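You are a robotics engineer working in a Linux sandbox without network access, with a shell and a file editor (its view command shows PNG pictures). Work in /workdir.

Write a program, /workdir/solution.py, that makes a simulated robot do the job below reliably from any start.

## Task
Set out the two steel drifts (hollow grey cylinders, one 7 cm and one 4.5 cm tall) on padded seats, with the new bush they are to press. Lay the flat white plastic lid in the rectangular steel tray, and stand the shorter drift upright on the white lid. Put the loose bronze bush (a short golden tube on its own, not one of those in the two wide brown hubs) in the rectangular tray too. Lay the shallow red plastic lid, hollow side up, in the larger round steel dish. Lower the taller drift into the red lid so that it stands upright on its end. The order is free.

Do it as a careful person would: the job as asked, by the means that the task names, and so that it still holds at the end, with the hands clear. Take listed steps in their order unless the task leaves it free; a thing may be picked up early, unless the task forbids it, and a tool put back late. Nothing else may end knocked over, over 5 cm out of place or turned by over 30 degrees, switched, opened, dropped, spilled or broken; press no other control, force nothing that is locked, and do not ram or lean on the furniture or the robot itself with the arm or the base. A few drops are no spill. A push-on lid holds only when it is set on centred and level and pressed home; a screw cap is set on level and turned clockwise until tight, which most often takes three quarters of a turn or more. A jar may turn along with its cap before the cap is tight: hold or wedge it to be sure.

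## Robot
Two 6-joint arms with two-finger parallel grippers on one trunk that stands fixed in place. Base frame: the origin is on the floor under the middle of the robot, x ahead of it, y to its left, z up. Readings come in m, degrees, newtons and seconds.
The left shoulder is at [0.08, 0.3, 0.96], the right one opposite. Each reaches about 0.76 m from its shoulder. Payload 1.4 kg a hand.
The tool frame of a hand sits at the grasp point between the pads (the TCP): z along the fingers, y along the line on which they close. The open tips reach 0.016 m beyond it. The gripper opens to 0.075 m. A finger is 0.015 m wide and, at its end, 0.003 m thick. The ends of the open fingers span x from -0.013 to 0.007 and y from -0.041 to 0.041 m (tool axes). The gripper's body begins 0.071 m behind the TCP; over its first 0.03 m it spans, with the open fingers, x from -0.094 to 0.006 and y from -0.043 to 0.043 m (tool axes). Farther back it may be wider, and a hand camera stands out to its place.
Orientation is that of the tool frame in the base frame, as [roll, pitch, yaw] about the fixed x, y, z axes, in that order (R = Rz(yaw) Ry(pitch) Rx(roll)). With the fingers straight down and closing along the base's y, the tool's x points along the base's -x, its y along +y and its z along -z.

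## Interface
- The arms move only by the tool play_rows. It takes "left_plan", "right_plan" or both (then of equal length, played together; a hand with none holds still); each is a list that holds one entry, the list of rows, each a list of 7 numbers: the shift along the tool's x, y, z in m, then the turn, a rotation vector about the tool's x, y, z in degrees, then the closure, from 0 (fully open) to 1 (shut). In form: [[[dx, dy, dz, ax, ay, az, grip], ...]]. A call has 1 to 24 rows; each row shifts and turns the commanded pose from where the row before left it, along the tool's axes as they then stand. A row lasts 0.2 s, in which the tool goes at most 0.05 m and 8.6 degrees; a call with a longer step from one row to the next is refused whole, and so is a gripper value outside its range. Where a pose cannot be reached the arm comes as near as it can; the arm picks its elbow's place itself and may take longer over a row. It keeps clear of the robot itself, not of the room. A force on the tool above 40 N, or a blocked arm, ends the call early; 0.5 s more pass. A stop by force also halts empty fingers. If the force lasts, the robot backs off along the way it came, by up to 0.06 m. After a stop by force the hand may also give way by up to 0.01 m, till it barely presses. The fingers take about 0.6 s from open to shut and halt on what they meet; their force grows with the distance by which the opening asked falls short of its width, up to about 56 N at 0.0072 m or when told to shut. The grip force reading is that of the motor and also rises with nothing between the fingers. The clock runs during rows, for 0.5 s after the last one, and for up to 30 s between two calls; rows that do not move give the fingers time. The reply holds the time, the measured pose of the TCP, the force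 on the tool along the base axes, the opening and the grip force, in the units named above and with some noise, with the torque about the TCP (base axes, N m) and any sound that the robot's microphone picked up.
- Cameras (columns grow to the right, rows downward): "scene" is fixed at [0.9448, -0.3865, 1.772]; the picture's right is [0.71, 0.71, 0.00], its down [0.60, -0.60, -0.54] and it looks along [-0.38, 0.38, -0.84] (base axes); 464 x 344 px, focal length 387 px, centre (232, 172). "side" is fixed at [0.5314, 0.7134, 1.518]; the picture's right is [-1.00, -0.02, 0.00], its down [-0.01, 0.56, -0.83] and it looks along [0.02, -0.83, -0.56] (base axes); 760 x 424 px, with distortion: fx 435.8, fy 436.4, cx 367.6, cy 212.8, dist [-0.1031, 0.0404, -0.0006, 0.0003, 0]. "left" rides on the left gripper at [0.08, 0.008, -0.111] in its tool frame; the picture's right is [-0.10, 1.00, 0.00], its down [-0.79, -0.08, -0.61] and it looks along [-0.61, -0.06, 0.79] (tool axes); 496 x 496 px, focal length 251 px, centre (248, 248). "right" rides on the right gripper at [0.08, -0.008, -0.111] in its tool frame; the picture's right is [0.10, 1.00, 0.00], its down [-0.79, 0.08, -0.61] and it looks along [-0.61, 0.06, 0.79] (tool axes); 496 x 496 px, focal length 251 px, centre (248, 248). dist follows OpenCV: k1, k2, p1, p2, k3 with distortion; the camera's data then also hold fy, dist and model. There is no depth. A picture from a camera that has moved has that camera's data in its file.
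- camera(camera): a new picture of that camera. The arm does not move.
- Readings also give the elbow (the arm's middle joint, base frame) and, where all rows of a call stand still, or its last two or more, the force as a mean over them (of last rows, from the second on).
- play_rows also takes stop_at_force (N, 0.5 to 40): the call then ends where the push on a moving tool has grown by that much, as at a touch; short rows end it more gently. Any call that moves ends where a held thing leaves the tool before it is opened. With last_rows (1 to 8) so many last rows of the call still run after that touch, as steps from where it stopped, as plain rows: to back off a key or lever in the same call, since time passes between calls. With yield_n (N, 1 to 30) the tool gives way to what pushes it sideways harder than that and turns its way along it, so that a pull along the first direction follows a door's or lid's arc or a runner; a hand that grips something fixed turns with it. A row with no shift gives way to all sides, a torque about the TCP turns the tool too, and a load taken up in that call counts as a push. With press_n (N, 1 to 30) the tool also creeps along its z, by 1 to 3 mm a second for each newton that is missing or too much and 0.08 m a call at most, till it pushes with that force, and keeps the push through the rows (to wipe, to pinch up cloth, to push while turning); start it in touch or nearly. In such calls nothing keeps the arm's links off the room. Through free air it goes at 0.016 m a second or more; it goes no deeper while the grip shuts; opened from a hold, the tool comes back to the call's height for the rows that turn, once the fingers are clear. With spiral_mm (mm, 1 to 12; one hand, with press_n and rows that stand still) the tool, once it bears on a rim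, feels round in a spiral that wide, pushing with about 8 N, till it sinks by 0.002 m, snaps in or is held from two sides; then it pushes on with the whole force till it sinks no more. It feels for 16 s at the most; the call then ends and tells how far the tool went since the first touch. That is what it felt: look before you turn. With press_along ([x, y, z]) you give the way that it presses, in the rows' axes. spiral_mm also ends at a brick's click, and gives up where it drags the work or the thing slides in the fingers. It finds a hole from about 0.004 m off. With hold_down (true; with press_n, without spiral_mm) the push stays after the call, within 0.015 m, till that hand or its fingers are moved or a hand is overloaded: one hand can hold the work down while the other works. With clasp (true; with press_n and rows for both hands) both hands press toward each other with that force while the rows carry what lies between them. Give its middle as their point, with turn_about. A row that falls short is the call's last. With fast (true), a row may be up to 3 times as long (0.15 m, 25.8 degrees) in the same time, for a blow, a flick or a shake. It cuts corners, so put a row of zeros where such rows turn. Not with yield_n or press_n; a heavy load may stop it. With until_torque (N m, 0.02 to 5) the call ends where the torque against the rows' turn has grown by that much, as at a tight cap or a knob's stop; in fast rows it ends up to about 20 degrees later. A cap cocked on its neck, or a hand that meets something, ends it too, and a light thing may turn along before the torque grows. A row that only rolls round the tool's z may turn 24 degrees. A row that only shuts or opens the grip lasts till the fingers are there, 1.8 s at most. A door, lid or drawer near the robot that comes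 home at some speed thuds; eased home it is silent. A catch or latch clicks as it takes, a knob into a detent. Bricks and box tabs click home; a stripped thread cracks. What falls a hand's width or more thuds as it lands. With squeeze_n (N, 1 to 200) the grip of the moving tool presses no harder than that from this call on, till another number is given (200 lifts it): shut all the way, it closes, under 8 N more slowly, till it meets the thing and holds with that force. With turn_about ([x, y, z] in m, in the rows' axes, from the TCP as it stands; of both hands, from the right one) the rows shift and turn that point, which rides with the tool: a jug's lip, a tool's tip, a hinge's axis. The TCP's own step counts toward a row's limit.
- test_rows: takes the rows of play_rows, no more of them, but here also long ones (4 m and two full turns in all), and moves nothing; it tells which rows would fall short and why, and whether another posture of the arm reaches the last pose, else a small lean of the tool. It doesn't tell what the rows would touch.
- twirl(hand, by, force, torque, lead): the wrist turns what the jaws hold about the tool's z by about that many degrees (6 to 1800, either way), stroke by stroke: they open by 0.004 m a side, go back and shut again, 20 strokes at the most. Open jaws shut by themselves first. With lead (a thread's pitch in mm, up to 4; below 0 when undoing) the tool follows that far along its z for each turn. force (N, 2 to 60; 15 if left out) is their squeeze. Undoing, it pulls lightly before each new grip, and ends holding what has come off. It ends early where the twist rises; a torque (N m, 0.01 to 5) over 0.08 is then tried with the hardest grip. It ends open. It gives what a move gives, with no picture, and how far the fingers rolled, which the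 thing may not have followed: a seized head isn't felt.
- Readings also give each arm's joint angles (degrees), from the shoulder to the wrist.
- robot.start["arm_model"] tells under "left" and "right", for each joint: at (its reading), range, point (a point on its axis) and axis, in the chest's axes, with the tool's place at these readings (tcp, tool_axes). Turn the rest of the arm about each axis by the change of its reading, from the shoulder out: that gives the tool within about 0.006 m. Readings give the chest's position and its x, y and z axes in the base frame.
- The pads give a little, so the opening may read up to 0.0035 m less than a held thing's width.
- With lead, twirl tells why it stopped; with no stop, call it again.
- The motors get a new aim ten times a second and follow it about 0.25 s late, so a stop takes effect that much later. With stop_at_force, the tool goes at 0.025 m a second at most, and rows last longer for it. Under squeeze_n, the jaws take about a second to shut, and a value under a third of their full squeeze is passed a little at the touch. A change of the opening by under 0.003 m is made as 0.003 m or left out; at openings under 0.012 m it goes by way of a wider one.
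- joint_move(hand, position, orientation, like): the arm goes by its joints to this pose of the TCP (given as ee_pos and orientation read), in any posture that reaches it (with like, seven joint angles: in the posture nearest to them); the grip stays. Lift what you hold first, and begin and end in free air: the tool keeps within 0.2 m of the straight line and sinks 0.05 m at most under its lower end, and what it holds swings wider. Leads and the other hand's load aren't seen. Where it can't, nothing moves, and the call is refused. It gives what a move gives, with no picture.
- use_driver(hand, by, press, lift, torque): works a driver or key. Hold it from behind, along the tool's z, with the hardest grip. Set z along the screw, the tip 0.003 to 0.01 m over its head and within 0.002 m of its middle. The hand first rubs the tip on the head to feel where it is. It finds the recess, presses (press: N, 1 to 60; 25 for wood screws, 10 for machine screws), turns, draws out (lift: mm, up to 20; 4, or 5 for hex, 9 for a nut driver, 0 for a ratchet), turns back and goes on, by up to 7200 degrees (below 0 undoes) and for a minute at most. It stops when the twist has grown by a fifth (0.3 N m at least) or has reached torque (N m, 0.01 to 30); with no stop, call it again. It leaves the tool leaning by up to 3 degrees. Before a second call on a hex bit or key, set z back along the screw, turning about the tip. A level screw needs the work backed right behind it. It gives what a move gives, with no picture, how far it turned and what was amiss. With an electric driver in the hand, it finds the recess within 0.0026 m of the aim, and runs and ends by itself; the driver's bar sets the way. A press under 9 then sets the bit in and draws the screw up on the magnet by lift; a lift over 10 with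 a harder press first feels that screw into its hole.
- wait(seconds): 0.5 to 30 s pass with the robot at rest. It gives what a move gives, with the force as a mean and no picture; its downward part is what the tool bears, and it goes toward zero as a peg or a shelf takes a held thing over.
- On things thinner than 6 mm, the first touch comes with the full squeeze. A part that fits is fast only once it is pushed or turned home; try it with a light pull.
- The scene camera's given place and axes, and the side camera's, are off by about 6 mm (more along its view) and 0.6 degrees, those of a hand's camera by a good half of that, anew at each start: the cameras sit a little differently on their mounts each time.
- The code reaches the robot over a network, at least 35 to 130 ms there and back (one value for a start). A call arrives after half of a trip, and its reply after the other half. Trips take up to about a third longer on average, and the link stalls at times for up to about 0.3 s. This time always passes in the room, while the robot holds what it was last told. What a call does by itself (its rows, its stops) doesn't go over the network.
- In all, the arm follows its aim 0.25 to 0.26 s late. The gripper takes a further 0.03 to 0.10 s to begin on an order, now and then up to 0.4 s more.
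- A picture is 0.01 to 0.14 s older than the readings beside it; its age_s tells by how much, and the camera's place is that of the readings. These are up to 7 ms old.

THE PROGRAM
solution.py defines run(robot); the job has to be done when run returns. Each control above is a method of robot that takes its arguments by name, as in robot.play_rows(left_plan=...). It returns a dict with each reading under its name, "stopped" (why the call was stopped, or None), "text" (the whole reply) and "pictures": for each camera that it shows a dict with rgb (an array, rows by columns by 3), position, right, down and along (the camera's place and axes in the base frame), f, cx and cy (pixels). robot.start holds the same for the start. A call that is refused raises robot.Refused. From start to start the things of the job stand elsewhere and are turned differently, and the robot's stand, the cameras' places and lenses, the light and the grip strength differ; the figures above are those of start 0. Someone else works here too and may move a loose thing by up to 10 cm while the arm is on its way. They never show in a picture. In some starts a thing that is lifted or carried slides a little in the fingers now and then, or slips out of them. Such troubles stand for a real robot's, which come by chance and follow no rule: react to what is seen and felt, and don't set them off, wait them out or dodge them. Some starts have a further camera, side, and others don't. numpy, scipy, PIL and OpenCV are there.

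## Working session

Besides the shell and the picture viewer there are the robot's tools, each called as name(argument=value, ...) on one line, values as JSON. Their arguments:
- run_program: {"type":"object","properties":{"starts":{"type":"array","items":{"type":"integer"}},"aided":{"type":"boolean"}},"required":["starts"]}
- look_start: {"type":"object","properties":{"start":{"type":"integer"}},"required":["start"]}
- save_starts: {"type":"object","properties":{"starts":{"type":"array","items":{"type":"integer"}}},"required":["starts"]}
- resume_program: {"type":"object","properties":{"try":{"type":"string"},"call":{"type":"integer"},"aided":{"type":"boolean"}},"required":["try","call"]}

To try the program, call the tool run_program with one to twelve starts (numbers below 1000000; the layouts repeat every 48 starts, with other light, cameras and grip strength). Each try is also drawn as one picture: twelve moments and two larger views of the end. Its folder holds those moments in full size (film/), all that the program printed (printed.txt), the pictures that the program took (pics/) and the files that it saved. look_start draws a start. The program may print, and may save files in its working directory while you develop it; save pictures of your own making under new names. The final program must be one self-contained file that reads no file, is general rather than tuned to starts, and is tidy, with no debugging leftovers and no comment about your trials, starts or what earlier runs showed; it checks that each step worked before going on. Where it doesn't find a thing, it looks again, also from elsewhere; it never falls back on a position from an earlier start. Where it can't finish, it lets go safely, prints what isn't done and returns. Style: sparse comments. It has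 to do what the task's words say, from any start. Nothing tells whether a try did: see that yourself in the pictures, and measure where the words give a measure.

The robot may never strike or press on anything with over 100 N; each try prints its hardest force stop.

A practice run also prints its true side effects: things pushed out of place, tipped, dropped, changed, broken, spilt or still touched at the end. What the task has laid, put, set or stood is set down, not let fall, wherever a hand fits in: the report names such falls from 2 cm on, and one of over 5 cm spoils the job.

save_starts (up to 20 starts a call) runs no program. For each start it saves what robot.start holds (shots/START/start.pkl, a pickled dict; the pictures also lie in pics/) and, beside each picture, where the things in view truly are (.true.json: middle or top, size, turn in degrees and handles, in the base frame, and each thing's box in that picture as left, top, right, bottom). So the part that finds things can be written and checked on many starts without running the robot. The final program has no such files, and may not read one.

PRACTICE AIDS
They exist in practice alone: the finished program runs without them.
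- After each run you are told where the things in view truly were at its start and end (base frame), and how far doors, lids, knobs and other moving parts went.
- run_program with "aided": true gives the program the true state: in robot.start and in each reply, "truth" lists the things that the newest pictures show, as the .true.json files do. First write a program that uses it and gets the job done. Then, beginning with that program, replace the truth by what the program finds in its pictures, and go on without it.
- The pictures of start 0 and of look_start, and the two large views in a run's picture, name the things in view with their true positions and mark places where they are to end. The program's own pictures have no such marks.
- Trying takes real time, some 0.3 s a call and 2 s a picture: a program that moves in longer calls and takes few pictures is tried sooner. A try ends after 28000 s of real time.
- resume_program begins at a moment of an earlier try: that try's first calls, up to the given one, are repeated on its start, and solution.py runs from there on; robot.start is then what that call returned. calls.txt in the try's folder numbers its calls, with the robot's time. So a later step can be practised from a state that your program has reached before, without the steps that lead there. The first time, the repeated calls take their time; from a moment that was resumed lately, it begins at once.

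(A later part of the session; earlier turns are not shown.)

```bash
cd /workdir && cat src/a_base.py src/b_view.py src/c_shapes.py
```

```text
from collections import namedtuple
from contextlib import contextmanager
from functools import lru_cache
from itertools import product

import cv2
import numpy as np
from scipy.spatial.transform import Rotation

BENCH = 0.9
UP = np.array([0.0, 0.0, 1.0])
SIGN = {"left": 1, "right": -1}

# Arm: upper arm, forearm, wrist link, hand length, TCP offset from the roll axis.
L1, L2, L3, L4, OFFSET = 0.264, 0.2522, 0.0738, 0.1668, 0.0435
ELBOW_ZERO = 13.7
JOINT_RANGE = np.array([[-148, -88, 2, -88, -88, -118], [148, 118, 175, 88, 88, 118]])
MAX_GAP = 0.075


def rot(vector):
    return Rotation.from_rotvec(vector).as_matrix()


def rotvec(matrix):
    return Rotation.from_matrix(matrix).as_rotvec()


def unit(v):
    return v / (np.linalg.norm(v, axis=-1, keepdims=True) + 1e-12)


def dot(a, b):
    return (a * b).sum(-1)


def heading(azimuth):
    return np.stack([np.cos(np.radians(azimuth)), np.sin(np.radians(azimuth)), np.zeros(np.shape(azimuth))], -1)


def attitude(azimuth, tilt, roll=0.0):
    """Tool axes for fingers that lean `tilt` degrees from straight down toward `azimuth`."""
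    return (rot(UP * np.radians(azimuth)) @ rot([0, -np.radians(tilt), 0])
            @ np.diag([-1.0, 1.0, -1.0]) @ rot(UP * np.radians(roll)))


def tilt_of(R):
    return np.degrees(np.arccos(np.clip(-R[..., 2, 2], -1, 1)))


def arm_base(side):
    return np.array([0.06, 0.3 * SIGN[side], 0.96])


def bearing(side, point):
    way = point - arm_base(side)
    return np.degrees(np.arctan2(way[..., 1], way[..., 0]))


def posture(side, p, R):
    """Joint angles (degrees), stretch left in the arm (m), and the joints' points and axes."""
    x, y, z = np.moveaxis(R, -1, 0)
    wrist = p - L4 * z - OFFSET * x
    yaw = bearing(side, wrist)
    out, across = heading(yaw), heading(yaw + 90)

    def in_plane(angle):
        return np.sin(angle)[..., None] * out + np.cos(angle)[..., None] * UP

    pitch = np.arctan2(dot(z, out), -z[..., 2])
    swing = np.arcsin(np.clip(dot(z, across), -1, 1))
    shoulder, hinge = arm_base(side) + 0.02 * out, wrist - L3 * in_plane(np.pi - pitch)
    r, h = dot(hinge - shoulder, out), (hinge - shoulder)[..., 2]
    bend = np.arccos(np.clip((r * r + h * h - L1 * L1 - L2 * L2) / (2 * L1 * L2), -1, 1))
    lean = np.arctan2(r, h) - np.arctan2(L2 * np.sin(bend), L1 + L2 * np.cos(bend))
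    normal = in_plane(np.pi / 2 - pitch)
    roll = np.arctan2(dot(y, normal), -dot(x, normal))
    angles = np.degrees(np.stack([np.radians(yaw), lean, bend, np.pi - pitch - lean - bend, swing, roll], -1))
    points = np.stack([arm_base(side) + 0 * out, shoulder, shoulder + L1 * in_plane(lean), hinge, wrist, wrist], -2)
    axes = np.stack([UP + 0 * out, across, across, across, normal, z], -2)
    return angles + [0, 0, ELBOW_ZERO, -ELBOW_ZERO, 0, 0], L1 + L2 - np.hypot(r, h), points, axes


class View:
    """One picture, with its camera model and edge maps."""

    def __init__(self, name, picture):
        self.name, self.rgb = name, picture["rgb"]
        self.size = np.array(self.rgb.shape[1::-1])
        self.focal = np.array([picture["f"], picture.get("fy", picture["f"])])
        self.centre = np.array([picture["cx"], picture["cy"]]) - 0.5
        self.dist = picture.get("dist")
        axes = np.column_stack([picture["right"], picture["down"], picture["along"]])
        self.told = np.array(picture["position"], float), rot(rotvec(axes))
        self.pose = self.told
        self.hidden = np.zeros(self.rgb.shape[:2], np.uint8)
        self.log = np.log(self.rgb.astype(np.float32) + 25)
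        self.tensors = {}

    def project(self, points):
        local = (points - self.pose[0]) @ self.pose[1]
        xy = local[..., :2] / np.maximum(local[..., 2:], 1e-3)
        if self.dist is not None:
            r2 = np.minimum((xy ** 2).sum(-1, keepdims=True), 2.0)
            xy = xy * (1 + r2 * (self.dist[0] + r2 * (self.dist[1] + r2 * self.dist[4])))
        return xy * self.focal + self.centre

    def outline(self, points, tangents):
        """Pixels and image normals of points on space curves."""
        pixels = self.project(points)
        along = unit(self.project(points + 1e-4 * tangents) - pixels)
        return pixels, np.stack([along[..., 1], -along[..., 0]], -1)

    def motion(self, points):
        """Pixel shift per metre that each point moves (n x 2 x 3)."""
        pixels = self.project(points)
        return np.stack([self.project(points + 1e-4 * e) - pixels for e in np.eye(3)], -1) * 1e4

    def read(self, image, pixels):
        flat = np.clip(pixels, -9, 9999).astype(np.float32).reshape(-1, 2)
        grid = np.pad(flat, ((0, -len(flat) % 512 + 512), (0, 0))).reshape(-1, 512, 2)
        values = cv2.remap(image, grid, None, cv2.INTER_LINEAR).reshape(-1, *image.shape[2:])
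        return values[:len(flat)].reshape(pixels.shape[:-1] + image.shape[2:])

    def shows(self, pixels):
        inside = ((pixels > 2) & (pixels < self.size - 3)).all(-1)
        return inside & (self.read(self.hidden, pixels) == 0)

    def tensor(self, blur):
        """Colour gradient as (strength squared, and its cos and sin parts at twice its angle)."""
        if blur not in self.tensors:
            smooth = cv2.GaussianBlur(self.log, (0, 0), blur)
            gx, gy = (cv2.Scharr(smooth, -1, *d) * (blur / 32) for d in ((1, 0), (0, 1)))
            xx, yy, xy = (gx * gx).mean(2), (gy * gy).mean(2), (gx * gy).mean(2)
            self.tensors[blur] = np.dstack([xx + yy, xx - yy, 2 * xy])
        return self.tensors[blur]

    def gradient(self, pixels, normals, blur):
        """Squared gradient in all, and its surplus along the normals over that across them."""
        t = self.read(self.tensor(blur), pixels)
        nx, ny = normals[..., 0], normals[..., 1]
        return t[..., 0], t[..., 1] * (nx * nx - ny * ny) + t[..., 2] * 2 * nx * ny

    def agreement(self, pixels, normals, blur):
        """Near 1 where an edge runs as foreseen, 0 on average elsewhere."""
        total, aligned = self.gradient(pixels, normals, blur)
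        cosine = aligned / (total + 1e-9)
        return total / (total + 0.02 ** 2) * (np.exp(3 * (cosine - 1)) - 0.243) / 0.757

    def snap(self, pixels, normals, blur, span):
        """Distance along each normal to the likeliest edge, and that edge's weight."""
        steps = np.linspace(-span, span, 21)
        line = pixels[:, None] + steps[:, None] * normals[:, None]
        total, aligned = self.gradient(line, normals[:, None], blur)
        strength = np.sqrt(np.maximum(aligned, 0)) * np.maximum(aligned, 0) / (total + 1e-9)
        mid = strength[:, 1:-1]
        peaks = (mid >= strength[:, :-2]) & (mid > strength[:, 2:])
        merit = peaks * np.sqrt(mid) * np.exp(-(steps[1:-1] / span) ** 2)
        rows, best = np.arange(len(pixels)), merit.argmax(1) + 1
        a, b, c = (strength[rows, best + k] for k in (-1, 0, 1))
        fine = np.clip(0.5 * (a - c) / np.minimum(a - 2 * b + c, -1e-9), -0.5, 0.5)
        return steps[best] + fine * span / 10, (merit.max(1) > 0) * b * b / (b * b + 0.02 ** 2)


# Radius, height, and the rings (radius, height, part) that show as edges.
SHAPES = {
    "white lid": (0.0445, 0.005, [(0.0445, 0.005, "far"), (0.0445, 0.0, "near"), (0.040, 0.005, "far")]),
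    "red lid": (0.034, 0.012, [(0.034, 0.012, "far"), (0.033, 0.0115, "near"), (0.030, 0.0005, "near")]),
    "short drift": (0.018, 0.045, [(0.018, 0.044, "far"), (0.0175, 0.044, "near"), (0.013, 0.044, "far"),
                                   (0.013, 0.045, "near"), (0.0175, 0.0, "near"), (0.018, 0.044, "sides")]),
    "tall drift": (0.016, 0.07, [(0.016, 0.069, "far"), (0.0155, 0.069, "near"), (0.0113, 0.069, "far"),
                                 (0.0113, 0.07, "near"), (0.0155, 0.0, "near"), (0.016, 0.069, "sides")]),
    "bush": (0.014, 0.02, [(0.014, 0.0197, "far"), (0.011, 0.019, "far"), (0.011, 0.02, "near"),
                           (0.014, 0.0, "near"), (0.014, 0.02, "sides")]),
    "dish": (0.074, 0.042, [(0.074, 0.042, "far"), (0.074, 0.0405, "near"), (0.063, 0.012, "floor"),
                            (0.063, 0.011, "near")]),
    "tray": (0.075, 0.056, [(0.075, 0.056, "far"), (0.075, 0.053, "near"), (0.070, 0.056, "far"),
                            (0.070, 0.056, "near"), (0.063, 0.0, "near")]),
}
TRAY_EXTRA, TRAY_CORE = 0.02, 0.055

# Straight edges of a finger in the tool frame, y counted from the pad.
FINGER_EDGES = np.array([[[0.0059, 0.0, 0.0093], [0.0087, 0.0, -0.0477]],
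                         [[-0.0153, 0.0, 0.0033], [-0.0382, 0.0, -0.0307]],
                         [[0.0058, 0.0042, 0.0103], [0.0058, 0.0078, -0.0097]],
                         [[0.0058, 0.0096, -0.0147], [0.0058, 0.0213, -0.0427]]])


def ring(name, radius, count):
    """Points and outward normals round a thing's footprint, in its own plane."""
    angles = (np.arange(count) + 0.5) * 2 * np.pi / count
    normals = np.column_stack([np.cos(angles), np.sin(angles), np.zeros(count)])
    if name != "tray":
        return radius * normals, normals
    core = np.array([TRAY_CORE, TRAY_CORE + TRAY_EXTRA, 0.0])
    nearest = np.clip(0.115 * normals / abs(normals).max(1, keepdims=True) * [0.7, 0.87, 0], -core, core)
    normals = unit(0.115 * normals / abs(normals).max(1, keepdims=True) * [0.7, 0.87, 0] - nearest)
    return nearest + (radius - TRAY_CORE) * normals, normals


def beyond_rim(name, local):
    """How far points, given in a thing's own frame, lie outside its rim."""
    if name != "tray":
        return np.hypot(local[..., 0], local[..., 1]) - SHAPES[name][0]
    d = abs(local[..., :2]) - [TRAY_CORE, TRAY_CORE + TRAY_EXTRA]
    return np.linalg.norm(np.maximum(d, 0), axis=-1) + np.minimum(d.max(-1), 0) + TRAY_CORE - SHAPES[name][0]


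def screened(name, points, eye):
    """Which points a thing's wall hides from the eye, all in the thing's own frame."""
    top = SHAPES[name][1]
    rise = np.maximum(eye[2] - points[:, 2], 1e-6)
    end = np.clip((top - points[:, 2]) / rise, 0, 1)
    rays = points + np.linspace(0, 1, 24)[:, None, None] * end[:, None] * (eye - points)
    outside = beyond_rim(name, rays)
    return (outside.min(0) < -0.001) & (outside.max(0) > -0.001)


def contour(name, eye):
    """Points, tangents and ring numbers of the edges seen from the eye, in the thing's own frame."""
    points, tangents, labels = [], [], []
    for label, (radius, height, part) in enumerate(SHAPES[name][2]):
        if part == "sides":
            angles = np.arctan2(eye[1], eye[0]) + np.array([-1, 1]) * np.arccos(min(1, radius / np.hypot(*eye[:2])))
            levels = np.arange(0.003, height, 0.004)
            p = np.array([[radius * np.cos(a), radius * np.sin(a), z] for a in angles for z in levels])
            t = np.tile(UP, (len(p), 1))
        else:
            p, normals = ring(name, radius, 8 * int(2 + radius * 100))
            p, t = p + height * UP, np.cross(UP, normals)
            facing = (unit(eye - p) * normals).sum(1)
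            keep = {"near": facing > 0, "far": facing <= 0, "floor": ~screened(name, p, eye)}[part]
            p, t = p[keep], t[keep]
        points.append(p)
        tangents.append(t)
        labels += [label] * len(p)
    return np.vstack(points), np.vstack(tangents), np.array(labels)


def finger_contour(gap):
    share = np.linspace(0, 1, 14)[:, None, None]
    points = (FINGER_EDGES[:, 0] * (1 - share) + FINGER_EDGES[:, 1] * share).reshape(-1, 3) + [0, gap / 2, 0]
    tangents = np.tile(unit(FINGER_EDGES[:, 1] - FINGER_EDGES[:, 0]), (14, 1))
    return np.vstack([points, points * [1, -1, 1]]), np.vstack([tangents, tangents * [1, -1, 1]])


def gripper_parts(gap):
    """Corner points of the two fingers and of the body, in the tool frame."""
    finger = np.array([[0.007, 0, 0.016], [0.007, 0.004, 0.016], [-0.013, 0, 0.016], [-0.013, 0.004, 0.016],
                       [0.007, 0.028, -0.05], [0.008, 0.028, -0.07], [0.008, 0, -0.07], [-0.06, 0, -0.06]])
    finger = finger + [0, gap / 2, 0]
    body = np.array([[x, y, z] for x in (0.008, -0.094) for y in (-0.06, 0.06) for z in (-0.062, -0.12)])
    return finger, finger * [1, -1, 1], body


def settle(measure, x, information, passes):
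    """Fit parameters to edges. `measure(x, blur, span)` gives offsets, weights and their Jacobian."""
    mean = np.zeros_like(x)
    for blur, span in passes:
        offsets, weights, J = measure(x, blur, span)
        step = np.zeros_like(x)
        for _ in range(5):
            w = weights / (1 + ((offsets - J @ step) / (span / 3)) ** 2)
            total = J.T @ (J * w[:, None]) + information
            step = np.linalg.solve(total, J.T @ (w * offsets) - information @ (x - mean))
        x = x + step
    return x, total


def calibrate_mount(view, mount, gap):
    """The hand camera's true place and axes in the tool frame, from the fingers in its picture."""
    points, tangents = finger_contour(gap)
    view.pose = mount
    pixels, normals = view.outline(points, tangents)
    shifts = np.mgrid[-9:10, -8:9, -9:10].reshape(3, -1).T * 0.001
    trial = pixels - np.einsum("nij,kj->kni", view.motion(points), shifts)
    merit = view.agreement(trial, normals, 1.5).sum(1) - 0.5 * (shifts ** 2).sum(1) / 0.003 ** 2

    def measure(x, blur, span):
        view.pose = mount[0] + x[:3], rot(x[3:]) @ mount[1]
        pixels, normals = view.outline(points, tangents)
        g = np.einsum("ni,nij->nj", normals, view.motion(points))
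        offsets, weights = view.snap(pixels, normals, blur, span)
        return offsets, 2 * weights, -np.hstack([g, np.cross(points - view.pose[0], g)])

    prior = np.diag(np.repeat([0.003, 0.005], 3) ** -2.0)
    x, _ = settle(measure, np.r_[shifts[merit.argmax()], 0, 0, 0], prior, [(1.5, 4), (1, 3), (1, 2), (0.8, 1.5)])
    return mount[0] + x[:3], rot(x[3:]) @ mount[1]
```

```bash
cd /workdir && cat src/d_world.py src/e_arm.py src/f_room.py
```

```text
CARRIERS = {name: ("tray", "dish", "white lid", "red lid") for name in SHAPES}
CARRIERS.update({"tray": (), "dish": (), "white lid": ("tray", "dish"), "red lid": ("tray", "dish")})
COARSE = [(2.0, 8), (1.5, 5), (1.0, 3), (1.0, 2)]


class World:
    """Gaussian estimate of where the things are and of how far each camera is off."""

    def __init__(self, start):
        self.slot, spread = {}, []
        fixed = [name for name in start["pictures"] if name not in SIGN]
        blocks = [(name, [0.1, 0.1, 0.1]) for name in SHAPES]
        blocks += [(name, [0.006] * 3 + [0.009] * 3) for name in fixed]
        blocks += [(side, [0.008, 0.005, 0.006, *np.radians([0.7, 0.7, 1.5, 3.5, 2.5, 2.5])]) for side in SIGN]
        for name, sigma in blocks:
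            self.slot[name] = slice(len(spread), len(spread) + len(sigma))
            spread += sigma
        self.fixed = fixed
        self.x, self.cov = np.zeros(len(spread)), np.diag(np.square(spread))
        self.level = {}
        self.told_mount, self.mount, self.last_seen = {}, {}, {}
        for side in SIGN:
            view = View(side, start["pictures"][side])
            p, R = reading(start, side)
            self.told_mount[side] = R.T @ (view.told[0] - p), R.T @ view.told[1]
            self.mount[side] = calibrate_mount(view, self.told_mount[side], start[side + "_finger_gap"])

    def frame(self, name, x=None):
        state = (self.x if x is None else x)[self.slot[name]]
        return np.r_[state[:2], self.level[name]], rot(UP * state[2])

    def place(self, name):
        return self.frame(name)[0]

    def past_edge(self, points):
        return points[..., 0] - self.edge

    def surface(self, points, name):
        """Height of what a thing would stand on at these places."""
        height = np.full(points.shape[:-1], BENCH)
        for other in CARRIERS[name]:
            if other in self.level:
                origin, axes = self.frame(other)
                over = beyond_rim(other, (points - origin) @ axes) < -0.004
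                height = np.where(over, np.maximum(height, origin[2] + floor_of(other)), height)
        return height

    def seat(self, name):
        """The thing that this one stands on or in, if any."""
        for other in CARRIERS[name] if name in self.level else ():
            if other in self.level:
                origin, axes = self.frame(other)
                if abs(self.level[name] - origin[2] - floor_of(other)) < 0.001 and beyond_rim(other, (self.place(name) - origin) @ axes) < 0:
                    return other
        return None

    @contextmanager
    def without(self, name):
        place = self.place(name)
        del self.level[name]
        yield place
        self.level[name] = place[2]

    def assume(self, name, place, sigma, yaw=0.0):
        """Start the estimate of a thing afresh."""
        s = self.slot[name]
        self.x[s], self.level[name] = [place[0], place[1], yaw], place[2]
        self.cov[s, :] = self.cov[:, s] = 0
        self.cov[s, s] = np.diag([sigma ** 2, sigma ** 2, (sigma / 0.1) ** 2])

    def twist_map(self, side, p, R):
        """Shift and turn of the tool per unit of each of the arm's errors."""
        _, _, points, axes = posture(side, p, R)
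        along = np.stack([np.cross(axes[..., 1, :], UP), axes[..., 1, :], axes[..., 0, :]], -2)
        return np.block([[along, 0 * along], [np.cross(axes, p[..., None, :] - points), axes]]).swapaxes(-1, -2)

    def true_tool(self, side, p, R, x=None):
        twist = self.twist_map(side, p, R) @ (self.x if x is None else x)[self.slot[side]]
        return p + twist[:3], rot(twist[3:]) @ R

    def read_tool(self, side, p, R):
        """The reading at which the tool truly has this pose."""
        q, Q = p, R
        for _ in range(3):
            twist = self.twist_map(side, q, Q) @ self.x[self.slot[side]]
            q, Q = p - twist[..., :3], rot(-twist[..., 3:]) @ R
        return q, Q

    def told_tool(self, view):
        offset, axes = self.told_mount[view.name]
        R = view.told[1] @ axes.T
        return view.told[0] - R @ offset, R

    def aim(self, view, x):
        """Give the view its pose under the state x; return its pivot and twist map."""
        if view.name not in SIGN:
            error = x[self.slot[view.name]]
            view.pose = view.told[0] + error[:3], rot(error[3:]) @ view.told[1]
            return view.pose[0], np.eye(6)
        told = self.told_tool(view)
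        p, R = self.true_tool(view.name, *told, x)
        offset, axes = self.mount[view.name]
        view.pose = p + R @ offset, R @ axes
        return p, self.twist_map(view.name, *told)

    def edges(self, view, name, x):
        """Visible edge points of a thing: points, tangents, pixels, normals, ring numbers."""
        origin, axes = self.frame(name, x)
        eye = view.pose[0]
        points, tangents, labels = contour(name, (eye - origin) @ axes)
        points, tangents = origin + points @ axes.T, tangents @ axes.T
        pixels, normals = view.outline(points, tangents)
        keep = view.shows(pixels) & ((points - eye) @ view.pose[1][:, 2] > 0.02)
        for other in self.level:
            if other != name:
                o, A = self.frame(other, x)
                keep &= ~screened(other, (points - o) @ A, (eye - o) @ A)
        return points[keep], tangents[keep], pixels[keep], normals[keep], labels[keep]

    def fit(self, view, names, start, passes):
        def measure(step, blur, span):
            x = self.x + step
            pivot, twist = self.aim(view, x)
            offsets, weights, rows = [np.zeros(0)], [np.zeros(0)], [np.zeros((0, len(x)))]
            for name in names:
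                points, _, pixels, normals, _ = self.edges(view, name, x)
                if len(points) < 8:
                    continue
                g = np.einsum("ni,nij->nj", normals, view.motion(points))
                J = np.zeros((len(points), len(x)))
                J[:, self.slot[name]] = np.column_stack([g[:, :2], np.cross(points - self.frame(name, x)[0], g)[:, 2]])
                J[:, self.slot[view.name]] = -np.hstack([g, np.cross(points - pivot, g)]) @ twist
                d, w = view.snap(pixels, normals, blur, span)
                variance = 0.4 ** 2 + (g ** 2).sum(1) * 0.0005 ** 2
                offsets.append(d)
                weights.append(w / variance * min(1, 20 / len(points)))
                rows.append(J)
            return np.concatenate(offsets), np.concatenate(weights), np.vstack(rows)

        step, information = settle(measure, start, np.linalg.inv(self.cov), passes)
        return self.x + step, information

    def support(self, view, name, x):
        """Mean agreement of a thing's edges with the picture, and how many of them are in view."""
        self.aim(view, x)
        _, _, pixels, normals, _ = self.edges(view, name, x)
        return (view.agreement(pixels, normals, 1.0).mean() if len(pixels) else 0.0), len(pixels)

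    def starts(self, view, names):
        """Likely camera errors, by sampling the present uncertainty against the picture's edges."""
        pivot, twist = self.aim(view, self.x)
        s, rng = self.slot[view.name], np.random.default_rng(0)
        pixels, normals, shifts = [], [], []
        for name in names:
            points, _, u, n, _ = self.edges(view, name, self.x)
            A = view.motion(points)
            shift = np.zeros((len(points), 2, len(self.x)))
            shift[..., s] = -np.concatenate([A, np.cross((points - pivot)[:, None], A)], -1) @ twist
            shift[..., self.slot[name].start:self.slot[name].start + 2] = A[..., :2]
            pixels.append(u[::2])
            normals.append(n[::2])
            shifts.append(shift[::2])
        pixels, normals, shifts = (np.concatenate(a) for a in (pixels, normals, shifts))
        root = np.linalg.cholesky(self.cov)
        shifts = shifts.reshape(-1, len(self.x)) @ root
        _, size, basis = np.linalg.svd(shifts, full_matrices=False)
        size = size[:8] / np.sqrt(len(pixels))
        basis = basis[:8]
        shifts = (shifts @ basis.T).astype(np.float32)
        z = rng.normal(size=(int(np.clip(12 * size[0] * size[1], 300, 9000)), len(basis))) * np.clip(size / 4, 0, 1.3)
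        for blur, jitter in ((3.0, 3.0), (2.0, 1.5), (1.5, 0.0)):
            trial = pixels + (z.astype(np.float32) @ shifts.T).reshape(len(z), -1, 2)
            merit = 0.7 * view.agreement(trial, normals, blur).sum(1) - 0.5 * (z ** 2).sum(1)
            z = z[np.argsort(-merit)[:40]]
            if jitter:
                z = np.vstack([z] + [z + rng.normal(size=z.shape) * np.minimum(jitter / size, 0.7) for _ in range(30)])
        picks = []
        for candidate in z:
            if all(np.linalg.norm((candidate - p) * size) > 4 for p in picks):
                picks.append(candidate)
        return [root @ basis.T @ p for p in picks[:3]]

    def drift(self, view):
        """An arm's error changes a little with every move."""
        p, R = self.told_tool(view)
        last_p, last_R = self.last_seen.get(view.name, (p, R))
        self.last_seen[view.name] = p, R
        way = np.linalg.norm(p - last_p) + 0.15 * np.linalg.norm(rotvec(R @ last_R.T))
        sigma = np.r_[[0.0007 + 0.008 * way] * 3, 0, 0, 0, [0.002 + 0.02 * way] * 3]
        s = self.slot[view.name]
        self.cov[s, s] += np.diag(sigma ** 2)

    def update(self, view, names=None):
        """Fold a picture into the estimate; return each thing's support in it."""
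        if view.name in SIGN:
            self.drift(view)
        names = [n for n in (names or self.level) if self.support(view, n, self.x)[1] >= 8]
        if not names:
            return {}
        prior, best = np.linalg.inv(self.cov), None
        for start in self.starts(view, names):
            x, information = self.fit(view, names, start, COARSE[1:])
            found = {n: self.support(view, n, x) for n in names}
            merit = 0.35 * sum(a * n for a, n in found.values()) - 0.5 * (x - self.x) @ prior @ (x - self.x)
            if best is None or merit > best[0]:
                best = merit, x, information, found
        _, self.x, information, found = best
        self.cov = np.linalg.inv(information)
        self.aim(view, self.x)
        return found

    def mask_hand(self, view, gap):
        view.pose = self.mount[view.name]
        for part in gripper_parts(gap):
            hide(view, part)


def hide(view, points, margin=3):
    hull = cv2.convexHull(np.clip(view.project(points), -3000, 3000).astype(np.int32))
    cv2.fillConvexPoly(view.hidden, hull, 255)
    cv2.polylines(view.hidden, [hull], True, 255, 2 * margin)


def reading(reply, side):
    R = Rotation.from_euler("xyz", reply[side + "_orientation"], degrees=True).as_matrix()
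    return np.array(reply[side + "_ee_pos"], float), R


Hold = namedtuple("Hold", "name width frame")
BACKLASH = np.radians([0.07, 0.55, 0.15, 0.35, 0.25, 0.28])


def blend(a, b, share):
    return a[0] + share * (b[0] - a[0]), rot(share * rotvec(b[1] @ a[1].T)) @ a[1]


def between(a, b, step):
    count = int(np.ceil(max(np.linalg.norm(b[0] - a[0]) / step, np.linalg.norm(rotvec(b[1] @ a[1].T)) / 0.09, 1)))
    return [blend(a, b, (k + 1) / count) for k in range(count)]


class Arm:
    """Moves one hand to true poses, working off the sag and friction that its readings show."""

    def __init__(self, robot, world, side):
        self.robot, self.world, self.side = robot, world, side
        self.reply = robot.start
        self.command = self.goal = self.read()
        self.lead = np.zeros(6)
        self.grip = 0.0
        self.holds = None

    def read(self):
        return reading(self.reply, self.side)

    def pose(self):
        return self.world.true_tool(self.side, *self.read())

    @property
    def gap(self):
        return self.reply[self.side + "_finger_gap"]

    def play(self, poses, **options):
        """Send commanded poses as rows; false if the robot stopped early."""
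        poses = [q for a, b in zip([self.command] + poses, poses) for q in between(a, b, 0.048)]
        for first in range(0, len(poses), 24):
            rows = []
            for p, R in poses[first:first + 24]:
                q, Q = self.command
                rows.append([*(Q.T @ (p - q)), *np.degrees(rotvec(Q.T @ R)), self.grip])
                self.command = p, R
            self.reply = self.robot.play_rows(**{self.side + "_plan": [np.array(rows).tolist()]}, **options)
            if self.reply["stopped"]:
                self.command = self.goal = self.read()
                self.lead = np.zeros(6)
                return False
        return True

    def leading(self, pose):
        """The pose that the motors must aim at for the friction in the joints to leave the tool at this one."""
        _, _, points, axes = posture(self.side, *pose)
        return pose[0] + self.lead @ np.cross(axes, pose[0] - points), rot(self.lead @ axes) @ pose[1]

    def travel(self, start, goals, step, rest, **options):
        p, R = self.leading(start)
        shift, turn = self.command[0] - p, self.command[1] @ R.T
        angles, poses = posture(self.side, *start)[0], []
        for a, b in zip([start] + goals, goals):
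            for pose in between(a, b, step):
                before, angles = angles, posture(self.side, *pose)[0]
                self.lead = np.clip(self.lead + 8 * np.radians(angles - before), -BACKLASH, BACKLASH)
                p, R = self.leading(pose)
                poses.append((p + shift, turn @ R))
        self.goal = goals[-1]
        return self.play(poses + poses[-1:] * rest, **options)

    def move(self, *poses, step=0.03, tolerance=None):
        """Go through free air along true poses."""
        goals = [self.world.read_tool(self.side, *pose) for pose in poses]
        done = self.travel(self.read(), goals, step, 2 if tolerance else 0)
        for _ in range(4 if tolerance else 0):
            if not done or np.linalg.norm(self.goal[0] - self.read()[0]) < tolerance:
                break
            done = self.travel(self.read(), goals[-1:], step, 1)
        return done

    def push(self, *poses, step=0.005, **options):
        """Go on from the last goal, so that what the hand touches holds it back softly."""
        return self.travel(self.goal, [self.world.read_tool(self.side, *pose) for pose in poses], step, 1, **options)

    def set_gap(self, gap, **options):
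        self.grip = float(np.clip(1 - gap / MAX_GAP, 0, 1))
        return self.play([self.command], **options)


# Sections through the hollow things: (distance beyond the rim, height), from the middle outward.
SECTIONS = {
    "tray": [(-0.2, 0.004), (-0.014, 0.004), (-0.005, 0.056), (0.0, 0.056), (-0.010, 0.0)],
    "dish": [(-0.2, 0.014), (-0.011, 0.014), (-0.002, 0.042), (0.001, 0.042), (-0.005, 0.0)],
    "red lid": [(-0.2, 0.004), (-0.006, 0.004), (-0.002, 0.012), (0.0, 0.012), (-0.003, 0.0)],
}
TIP = np.array([0.006, 0.0, 0.016])
ROOM = 0.012


def floor_of(name):
    return SECTIONS[name][0][1] if name in SECTIONS else SHAPES[name][1]


def distance_to(name, b, z):
    """Signed distance to a thing's wall from points that lie b beyond its rim and z over its foot."""
    top = SHAPES[name][1]
    section = np.array(SECTIONS.get(name, [(-0.2, top), (0.0, top), (0.0, 0.0)]))
    walls = section[name in SECTIONS:]
    distance = np.full(b.shape, np.inf)
    for (b0, z0), (db, dz) in zip(walls, np.diff(walls, axis=0)):
        t = np.clip(((b - b0) * db + (z - z0) * dz) / (db * db + dz * dz), 0, 1)
        distance = np.minimum(distance, np.hypot(b - b0 - t * db, z - z0 - t * dz))
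    inside = (z < np.interp(b, *section[:-1].T) - 0.001) & (b < section[-1, 0] * (1 - z / top))
    return np.where(inside, -distance, distance)


def clearance(world, points, ignore=()):
    """Least distance to the things from each set of points."""
    distance = np.full(points.shape[:-1], 0.03)
    for name in set(world.level) - set(ignore):
        origin, axes = world.frame(name)
        radius, top, _ = SHAPES[name]
        near = points[..., 2] < origin[2] + top + 0.03
        for k in (0, 1):
            near &= abs(points[..., k] - origin[k]) < 1.3 * radius + 0.03
        local = (points[near] - origin) @ axes
        distance[near] = np.minimum(distance[near], distance_to(name, beyond_rim(name, local), local[:, 2]))
    return distance.min(-1)


def bench_clearance(world, points):
    ahead, above = world.past_edge(points), points[..., 2] - BENCH
    return np.where(ahead > 0, above, np.hypot(ahead, np.maximum(above, 0))).min(-1)


@lru_cache(maxsize=None)
def hand_points(gap):
    """Points on the fingers, and on the body and camera, in the tool frame."""
    z = np.linspace(0.016, -0.07, 19)
    back = np.interp(-z, [-0.016, -0.003, 0.031, 0.07], [-0.013, -0.015, -0.038, -0.065])
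    thick = np.interp(-z, [-0.016, 0.01, 0.043, 0.055, 0.07], [0.0034, 0.008, 0.021, 0.022, 0.01])
    fingers = [np.column_stack([0.0065 + s * (back - 0.0065), side * (gap / 2 + t * thick), z])
               for side in (-1, 1) for s, t in ((0, 0), (0, 1), (0.5, 1), (1, 0.8), (1, 0))]
    grid = np.mgrid[-0.094:0.006:9j, -0.046:0.046:9j, -0.101:-0.071:3j].reshape(3, -1).T
    box = grid[(abs(grid[:, 0] + 0.044) > 0.045) | (abs(grid[:, 1]) > 0.045)]
    circle = ring("hand", 1.0, 10)[0]
    parts = [box] + [0.033 * circle + [-OFFSET, 0, z] for z in (-0.12, -0.145, -0.17, -0.2)]
    parts += [0.006 * circle[::2, ::-1] + [x, 0, -0.111] for x in np.arange(0.01, 0.07, 0.01)]
    parts += [0.016 * np.roll(circle, k, axis=1) + [0.08, y, -0.111] for k in range(3) for y in (-0.006, 0.006)]
    return np.vstack(fingers), np.vstack(parts)


def body_points(name):
    """Points on a round thing, in its own frame."""
    radius, height, _ = SHAPES[name]
    return np.vstack([ring(name, radius, 16)[0] + z * UP for z in (0, height)])


def placed(pose, points):
    return pose[0][..., None, :] + points @ pose[1].swapaxes(-1, -2)


def reach(arm, pose):
    """How much stretch and joint travel (as a length) the arm has left at true poses."""
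    angles, slack, _, _ = posture(arm.side, *arm.world.read_tool(arm.side, *pose))
    travel = np.minimum(angles - JOINT_RANGE[0], JOINT_RANGE[1] - angles).min(-1)
    return np.minimum(np.minimum(slack - 0.001, posture(arm.side, *pose)[1]), 0.003 * (travel - 2))


def raised(arm, pose, height):
    """The pose at another height, drawn back toward the shoulder if it is out of reach there."""
    p, R = np.r_[pose[0][:2], height], pose[1]
    for _ in range(3):
        short = 0.005 - min(posture(arm.side, *q)[1] for q in ((p, R), arm.world.read_tool(arm.side, p, R)))
        if short <= 0.0005:
            break
        p = p - short * heading(bearing(arm.side, p))
    return p, R


def room(world, pose, gap, load=None, ignore=()):
    """Clearance of the hand and its load (points in the tool frame) at true poses."""
    fingers, body = (placed(pose, points) for points in hand_points(round(gap, 3)))
    parts = [clearance(world, fingers, ignore), clearance(world, body), bench_clearance(world, body)]
    return np.min(parts if load is None else parts + [clearance(world, placed(pose, load), ignore)], 0)


def room_along(world, path, gap, load=None, ignore=()):
    poses = [path[0]] + [pose for a, b in zip(path, path[1:]) for pose in between(a, b, 0.012)]
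    return room(world, stacked(poses), gap, load, ignore).min()


def stacked(poses):
    return np.array([p for p, _ in poses]), np.array([R for _, R in poses])
```

```bash
cd /workdir && cat src/g_plan.py src/i_watch.py src/j_moves.py
```

```text
# How upright things are held: fingertip height over the foot and lead past the axis, opening to
# take and to leave, squeeze, how far the thing may lean when set down, and from how high it may be let go.
Grip = namedtuple("Grip", "height lead take leave squeeze lean drops")
GRIPS = {
    "bush": Grip(0.008, 0.002, 0.055, 0.035, 25, 9, (0, 0.005, 0.01)),
    "red lid": Grip(0.003, 0.002, 0.075, 0.075, 10, 12, (0, 0.005, 0.01)),
    "short drift": Grip(0.023, 0.005, 0.075, 0.060, 200, 3, (0,)),
    "tall drift": Grip(0.044, 0.005, 0.075, 0.060, 200, 3, (0,)),
}
TILTS = range(40, 74, 3)
SWINGS = (0, 8, -8, 16, -16, 25, -25, 40, -40)
OVERHEAD = 0.975


def choose(arm, candidates, gap, path_margin, ignore=()):
    """The (score, pose) with the most room and reach for its cost, out of (cost, pose) pairs."""
    costs, poses = np.array([c for c, _ in candidates]), stacked([pose for _, pose in candidates])
    above = shifted(poses, 0.015 * UP)
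    bound = np.minimum(np.minimum(reach(arm, poses) + 0.003, reach(arm, above) + 0.005), ROOM)
    able = bound > -0.002
    bound[able] = np.minimum(bound[able], room(arm.world, (poses[0][able], poses[1][able]), gap, ignore=ignore))
    winner = -1.0, None
    for k in np.argsort(costs - bound)[:40]:
        if bound[k] - costs[k] <= winner[0] + 0.0003:
            break
        pose = candidates[k][1]
        winner = max(winner, (min(bound[k], path_margin(pose)) - costs[k], pose), key=lambda w: w[0])
    return winner


def shifted(pose, shift):
    return pose[0] + shift, pose[1]


def overhead(arm, pose, load=None):
    """The pose lifted until the hand and its load are above everything."""
    points = np.vstack(hand_points(MAX_GAP) + (() if load is None else (load,)))
    return raised(arm, pose, max(pose[0][2], OVERHEAD - (points @ pose[1][2]).min()))


def run_up(pose):
    return shifted(pose, 0.012 * UP - 0.035 * pose[1][:, 2])


def holding(name, foot, azimuth, tilt):
    R, grip = attitude(azimuth, tilt), GRIPS[name]
    return foot + grip.height * UP + grip.lead * heading(azimuth) - R @ TIP, R


def in_tool(pose, foot):
    """An upright thing's frame in the tool frame."""
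    return (foot - pose[0]) @ pose[1], pose[1].T


def load_points(name, held):
    return placed(held, body_points(name))


def plan_take(arm, name, tilt):
    foot, gap = arm.world.place(name), GRIPS[name].take

    def path_margin(pose):
        path = [overhead(arm, run_up(pose)), run_up(pose), pose, overhead(arm, pose)]
        return room_along(arm.world, path, gap, ignore=[name])

    ahead = bearing(arm.side, foot)
    candidates = [(abs(swing) * 5e-5, holding(name, foot, ahead + swing, tilt)) for swing in SWINGS + (60, -60)]
    return choose(arm, candidates, gap, path_margin, [name])


def plan_set(arm, name, held, spots, tilts):
    """The pose that stands a held thing on one of the spots, given as (cost, place)."""
    grip, load = GRIPS[name], load_points(name, held)
    ahead = bearing(arm.side, np.mean([spot for _, spot in spots], 0))
    candidates = []
    for tilt, swing in product(tilts, SWINGS):
        R = attitude(ahead + swing, tilt)
        lean = np.degrees(np.arccos(min(1, R[2] @ held[1][:, 2])))
        offset = np.r_[(R @ held[0])[:2], (load @ R[2]).min()]
        candidates += [(cost + abs(swing) * 5e-5 + 0.002 * lean / grip.lean + 0.3 * drop, (spot + drop * UP - offset, R))
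                       for (cost, spot), drop in product(spots, grip.drops)]

    def path_margin(pose):
        down, away = [overhead(arm, pose, load), shifted(pose, 0.015 * UP)], [pose, run_up(pose), overhead(arm, run_up(pose))]
        return min(room_along(arm.world, down, grip.leave, load, flat), room_along(arm.world, away, grip.leave, None, flat))

    flat = ["white lid"]
    return choose(arm, candidates, grip.leave, path_margin, flat)


def spots_on(world, name, seat):
    """Where a thing may stand on its seat, each place with a cost."""
    origin, axes = world.frame(seat)
    origin = origin + floor_of(seat) * UP
    if seat == "tray":
        spots = origin + np.mgrid[-0.03:0.03:7j, -0.054:0.054:13j, 0:0:1j].reshape(3, -1).T @ axes.T
        feet = spots[:, None] + body_points(name) + 0.002 * UP
        gaps = clearance(world, feet)
        return [(0.5 * max(0, ROOM - gap), spot) for gap, spot in zip(gaps, spots) if gap > 0.005]
    play, price = {"white lid": (0.016, 0.15), "dish": (0.021, 0.1), "red lid": (0.004, 0.6)}[seat]
    ways = [heading(a) * r for r in (play / 2, play) for a in range(0, 360, 45)]
    return [(price * np.linalg.norm(way), origin + way) for way in [np.zeros(3)] + ways]


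def plan_carry(arm, name, spots):
    """The best (score, pose) to take a thing such that it can also be set down."""
    winner = -1.0, None
    for tilt in sorted(TILTS, key=lambda t: abs(t - 49)):
        cost = abs(tilt - 49) * 5e-5
        score, pose = plan_take(arm, name, tilt) if ROOM - cost > winner[0] else winner
        if score - cost > max(winner[0], -0.005):
            tilts = [t for t in TILTS if 0 <= t - tilt <= GRIPS[name].lean]
            with arm.world.without(name) as foot:
                score = min(score, plan_set(arm, name, in_tool(pose, foot), spots, tilts)[0])
            winner = max(winner, (score - cost, pose), key=lambda w: w[0])
    return winner


HOOK_GAP, PINCH_GAP, SLIP_GAP = 0.05, 0.04, 0.012
LID_RADIUS, LID_INSET = SHAPES["white lid"][0], 0.017


def hook_lead(tilt):
    """How far beyond the white lid's middle the fingertips are when they bear on its far edge."""
    return np.sqrt(LID_RADIUS ** 2 - HOOK_GAP ** 2 / 4) + 0.004 * np.tan(np.radians(tilt))


def plan_hook(arm):
    """The pose behind the white lid from which it is drawn to the bench's edge, and the shift that does it."""
    world, lid = arm.world, arm.world.place("white lid")
    candidates, ways = [], {}
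    for azimuth, tilt in product(range(-50, 51, 10), range(30, 55, 4)):
        R, ahead = attitude(azimuth, tilt), heading(azimuth)
        way = (world.past_edge(lid) - LID_INSET) / ahead[0]
        pose = lid + (hook_lead(tilt) + 0.007) * ahead - R @ TIP, R
        candidates.append((abs(azimuth) * 8e-5 + abs(tilt - 42) * 5e-5, pose))
        ways[id(pose)] = -(way + 0.007) * ahead

    def path_margin(pose):
        end = shifted(pose, ways[id(pose)])
        trail = lid + np.linspace(0.4, 1, 8)[:, None, None] * ways[id(pose)] + body_points("white lid")
        return min(room_along(world, [overhead(arm, pose), pose, end], HOOK_GAP, ignore=["white lid"]),
                   clearance(world, trail, ["white lid"]).min() + 0.008)

    score, pose = choose(arm, candidates, HOOK_GAP, path_margin, ["white lid"])
    return score, pose, ways.get(id(pose))


def pinching(world, azimuth, tilt, roll):
    """The pose with one finger over and one under the overhanging part of the white lid."""
    lid, R, ahead = world.place("white lid"), attitude(azimuth, tilt, roll), heading(azimuth)
    fingers = hand_points(PINCH_GAP)[0] @ R.T
    low = fingers[fingers @ R[:, 1] * R[2, 1] < 0] + (LID_RADIUS - 0.004) * -ahead + lid
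    back = max(0, (world.past_edge(low).max() + 0.005) / ahead[0])
    return lid + 0.003 * UP - (LID_RADIUS - 0.004 + back) * ahead, R


def plan_pinch(arm):
    world, candidates = arm.world, []
    for azimuth, tilt, roll in product(range(-45, 46, 15), (84, 78, 72, 66), (90, -90)):
        pose = pinching(world, azimuth, tilt, roll)
        overlap = LID_RADIUS + TIP[2] - np.linalg.norm((pose[0] - world.place("white lid"))[:2])
        hinge = posture(arm.side, *backed(pose))[2][3]
        if overlap > 0.011 and np.hypot(max(0, hinge[0] - 0.14), max(0, hinge[2] - 0.94)) > 0.055:
            candidates.append((0.5 * (0.02 - overlap) + (84 - tilt) * 2e-4 + abs(azimuth) * 2e-5 + (roll < 0) * 0.001, pose))

    def path_margin(pose):
        path = [overhead(arm, backed(pose)), backed(pose), pose]
        return min(room_along(world, path, PINCH_GAP, ignore=["white lid"]), reach(arm, stacked(path)).min() + 0.007)

    return choose(arm, candidates, PINCH_GAP, path_margin, ["white lid"]) if candidates else (-1.0, None)


def backed(pose):
    return shifted(pose, -0.03 * unit(pose[1][:, 2] * [1, 1, 0]))


def plan_lay(arm, held):
    """The pose that rests the white lid's far edge on the tray's floor, leaving one end of the tray for the bush."""
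    world, load = arm.world, load_points("white lid", held)
    origin, axes = world.frame("tray")
    end = -np.sign((world.place("bush") - origin) @ axes[:, 1]) if world.seat("bush") == "tray" else 1
    candidates = []
    for azimuth, tilt, x in product(range(-16, 41, 8), range(43, 66, 3), (0.012, 0.005)):
        R = attitude(azimuth, tilt, 90 * np.sign(held[1][1, 2]))
        toe = origin + axes @ [x, 0.027 * end, floor_of("tray")] + LID_RADIUS * heading(azimuth)
        candidates.append(((65 - tilt) * 2e-4 + 0.1 * (0.012 - x), (toe - R @ held[0] - LID_RADIUS * R[:, 2], R)))

    def path_margin(pose):
        return min(room_along(world, [overhead(arm, pose, load), pose], SLIP_GAP),
                   room_along(world, [pose, slid_out(pose), overhead(arm, slid_out(pose))], SLIP_GAP))

    return choose(arm, candidates, SLIP_GAP, path_margin)


def slid_out(pose):
    return shifted(pose, 0.002 * UP - 0.028 * pose[1][:, 2])


class Watcher:
    """Keeps the estimate of the world up to date from the cameras."""

    def __init__(self, robot):
        self.robot, self.world = robot, World(robot.start)
        self.arms = {side: Arm(robot, self.world, side) for side in SIGN}

    def note(self, *a):
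        pass

    def load(self, arm):
        return load_points(arm.holds.name, arm.holds.frame) if arm.holds else None

    def picture(self, arm):
        view = View(arm.side, self.robot.camera(camera=arm.side)["pictures"][arm.side])
        self.world.mask_hand(view, arm.gap)
        if arm.holds:
            hide(view, self.load(arm), 6)
        return view

    def watch(self, arm):
        return self.world.update(self.picture(arm))

    def confirm(self, arm, name):
        self.watch(arm)


class Setback(Exception):
    """A step did not work; the things must be looked for again."""


class Handler(Watcher):
    """The single moves: taking, carrying and setting down."""

    def cross(self, arm, target):
        """Bring the hand over a pose, no higher than the things on the way require."""
        start, load = arm.pose(), self.load(arm)
        points = np.vstack(hand_points(MAX_GAP) + (() if load is None else (load,)))
        line = [start] + between(start, target, 0.03)
        for level in BENCH + np.arange(0.02, 0.125, 0.01):
            path = [raised(arm, (p, R), max(p[2], level - (points @ R[2]).min())) for p, R in line]
            if room_along(self.world, path, arm.gap, load) > 0.015:
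                break
        self.go(arm, *path, step=0.031)

    def go(self, arm, *poses, **options):
        if not arm.move(*poses, **options):
            raise Setback("the hand was stopped")
        self.check_hold(arm)

    def bear_down(self, arm, pose, give):
        """Lower the hand from about this pose until something holds it up by `give`."""
        for depth in np.arange(give - 0.002, give + 0.016, 0.003):
            arm.push(shifted(pose, -depth * UP), step=0.004)
            if arm.read()[0][2] - arm.goal[0][2] > give:
                return

    def check_hold(self, arm):
        if arm.holds and not 0.6 * arm.holds.width - 0.001 < arm.gap < arm.holds.width + 0.005:
            raise Setback(f"the {arm.holds.name} is not between the fingers")

    def grasp(self, arm, name, width, squeeze):
        foot = self.world.place(name)
        arm.set_gap(0, squeeze_n=squeeze)
        origin, axes = in_tool(arm.pose(), foot)
        del self.world.level[name]
        arm.holds = Hold(name, width, (origin * [1, 0, 1], axes))
        self.check_hold(arm)

    def release(self, arm, gap, foot):
        name, arm.holds = arm.holds.name, None
        arm.set_gap(gap)
        self.world.assume(name, np.r_[foot[:2], self.world.surface(foot, name)], 0.005)

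    def take(self, arm, name, pose):
        grip, tilt = GRIPS[name], tilt_of(pose[1])
        arm.set_gap(grip.take, squeeze_n=200)
        self.cross(arm, shifted(run_up(pose), 0.04 * UP))
        self.confirm(arm, name)
        score, pose = plan_take(arm, name, tilt)
        if score < -0.003:
            raise Setback(f"no room to take the {name}")
        foot = self.world.place(name)
        self.cross(arm, run_up(pose))
        self.go(arm, run_up(pose), step=0.015, tolerance=0.002)
        self.confirm(arm, name)
        pose = shifted(pose, self.world.place(name) - foot)
        self.go(arm, shifted(pose, 0.003 * UP), step=0.01, tolerance=0.0015)
        self.go(arm, pose, step=0.01)
        self.grasp(arm, name, 2 * SHAPES[name][0], grip.squeeze)
        self.go(arm, raised(arm, pose, pose[0][2] + 0.025), step=0.006, tolerance=0.004)
        self.watch(arm)

    def set_down(self, arm, spots):
        """Stand what the hand holds on one of the places that `spots()` gives."""
        name = arm.holds.name
        grip = GRIPS[name]

        def plan():
            level = tilt_of(arm.pose()[1]) + np.degrees(np.arcsin(arm.pose()[1][:, 1] @ np.cross(UP, arm.pose()[1] @ arm.holds.frame[1][:, 2])))
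            tilts = level + np.arange(-grip.lean, grip.lean + 1, 3)
            score, pose = plan_set(arm, name, arm.holds.frame, spots(), tilts)
            self.note("plan", name, score, pose)
            if score < -0.006:
                raise Setback(f"no room to set the {name} down")
            return pose

        self.cross(arm, shifted(plan(), 0.015 * UP))
        self.watch(arm)
        pose = plan()
        self.cross(arm, shifted(pose, 0.015 * UP))
        self.go(arm, shifted(pose, 0.015 * UP), step=0.01, tolerance=0.002)
        self.watch(arm)
        self.go(arm, shifted(pose, 0.004 * UP), step=0.005, tolerance=0.002)
        foot = placed(pose, self.load(arm)).min(0)[2] - self.world.surface(placed(pose, arm.holds.frame[0][None])[0], name)
        if foot < 0.003:
            self.bear_down(arm, pose, 0.012 if "drift" in name else 0.005)
        else:
            self.go(arm, pose, step=0.005)
        self.release(arm, grip.leave, placed(arm.pose(), arm.holds.frame[0][None])[0])
        self.go(arm, pose, run_up(pose), overhead(arm, run_up(pose)), step=0.01)
        self.confirm(arm, name)

    def draw_to_edge(self, arm):
        """Hook the white lid from behind and draw it until it overhangs the bench."""
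        arm.set_gap(HOOK_GAP, squeeze_n=200)
        self.cross(arm, shifted(plan_hook(arm)[1], 0.06 * UP))
        self.confirm(arm, "white lid")
        score, pose, way = plan_hook(arm)
        if score < -0.002:
            raise Setback("no room to draw the white lid to the edge")
        lid = self.world.place("white lid")
        self.cross(arm, shifted(pose, 0.02 * UP))
        self.go(arm, shifted(pose, 0.02 * UP), step=0.015, tolerance=0.002)
        self.confirm(arm, "white lid")
        pose = shifted(pose, self.world.place("white lid") - lid)
        self.go(arm, shifted(pose, 0.008 * UP), step=0.005, tolerance=0.002)
        self.bear_down(arm, pose, 0.005)
        pressed, back, drawn = self.world.true_tool(arm.side, *arm.goal), unit(way), 0.0
        for _ in range(4):
            p, R = arm.pose()
            lid = p + R @ TIP + hook_lead(tilt_of(R)) * back
            left = (self.world.past_edge(lid) - LID_INSET - 0.002) / -back[0]
            if left < 0.002:
                break
            drawn += left
            arm.push(shifted(pressed, drawn * back))
        arm.push((p - 0.004 * back + 0.003 * UP, R))
        self.go(arm, (p - 0.008 * back + 0.03 * UP, R), step=0.01)
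        self.world.assume("white lid", np.r_[lid[:2], BENCH], 0.005)
        self.cross(arm, (lid * [1, 1, 0] - 0.07 * heading(0) + (BENCH + 0.08) * UP, attitude(0, 50)))
        self.confirm(arm, "white lid")

    def pinch(self, arm):
        """Take the white lid by its overhang."""
        score, pose = plan_pinch(arm)
        self.note("pinch", score, pose)
        if score < 0:
            raise Setback("no room to pinch the white lid")
        arm.set_gap(PINCH_GAP, squeeze_n=200)
        self.cross(arm, shifted(backed(pose), 0.05 * UP))
        self.confirm(arm, "white lid")
        R = pose[1]
        pose = pinching(self.world, np.degrees(np.arctan2(R[1, 2], R[0, 2])), tilt_of(R), 90 * np.sign(R[2, 1]))
        self.go(arm, backed(pose), step=0.015, tolerance=0.003)
        self.go(arm, pose, step=0.008, tolerance=0.002)
        self.grasp(arm, "white lid", SHAPES["white lid"][1], 40)
        up = np.sign(R[2, 1])
        arm.holds = arm.holds._replace(frame=(np.array([0, -up * 0.0025, arm.holds.frame[0][2]]), rot([-up * np.pi / 2, 0, 0])))
        self.go(arm, shifted(pose, 0.035 * UP), step=0.008)

    def lay(self, arm):
        """Rest the white lid's far edge in the tray and let it slip off the lower finger."""
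        self.cross(arm, shifted(plan_lay(arm, arm.holds.frame)[1], 0.03 * UP))
        self.watch(arm)
        score, pose = plan_lay(arm, arm.holds.frame)
        self.note("lay", score, pose)
        if score < -0.004:
            raise Setback("no room to lay the white lid in the tray")
        self.cross(arm, shifted(pose, 0.03 * UP))
        self.go(arm, shifted(pose, 0.008 * UP), step=0.01, tolerance=0.002)
        self.bear_down(arm, pose, 0.004)
        p, R = arm.pose()
        self.release(arm, SLIP_GAP, p + R @ arm.holds.frame[0] + LID_RADIUS * (R[:, 2] - unit(R[:, 2] * [1, 1, 0])))
        self.go(arm, slid_out((p, R)), step=0.003)
        self.go(arm, overhead(arm, slid_out((p, R))), step=0.015)
        self.confirm(arm, "white lid")
```

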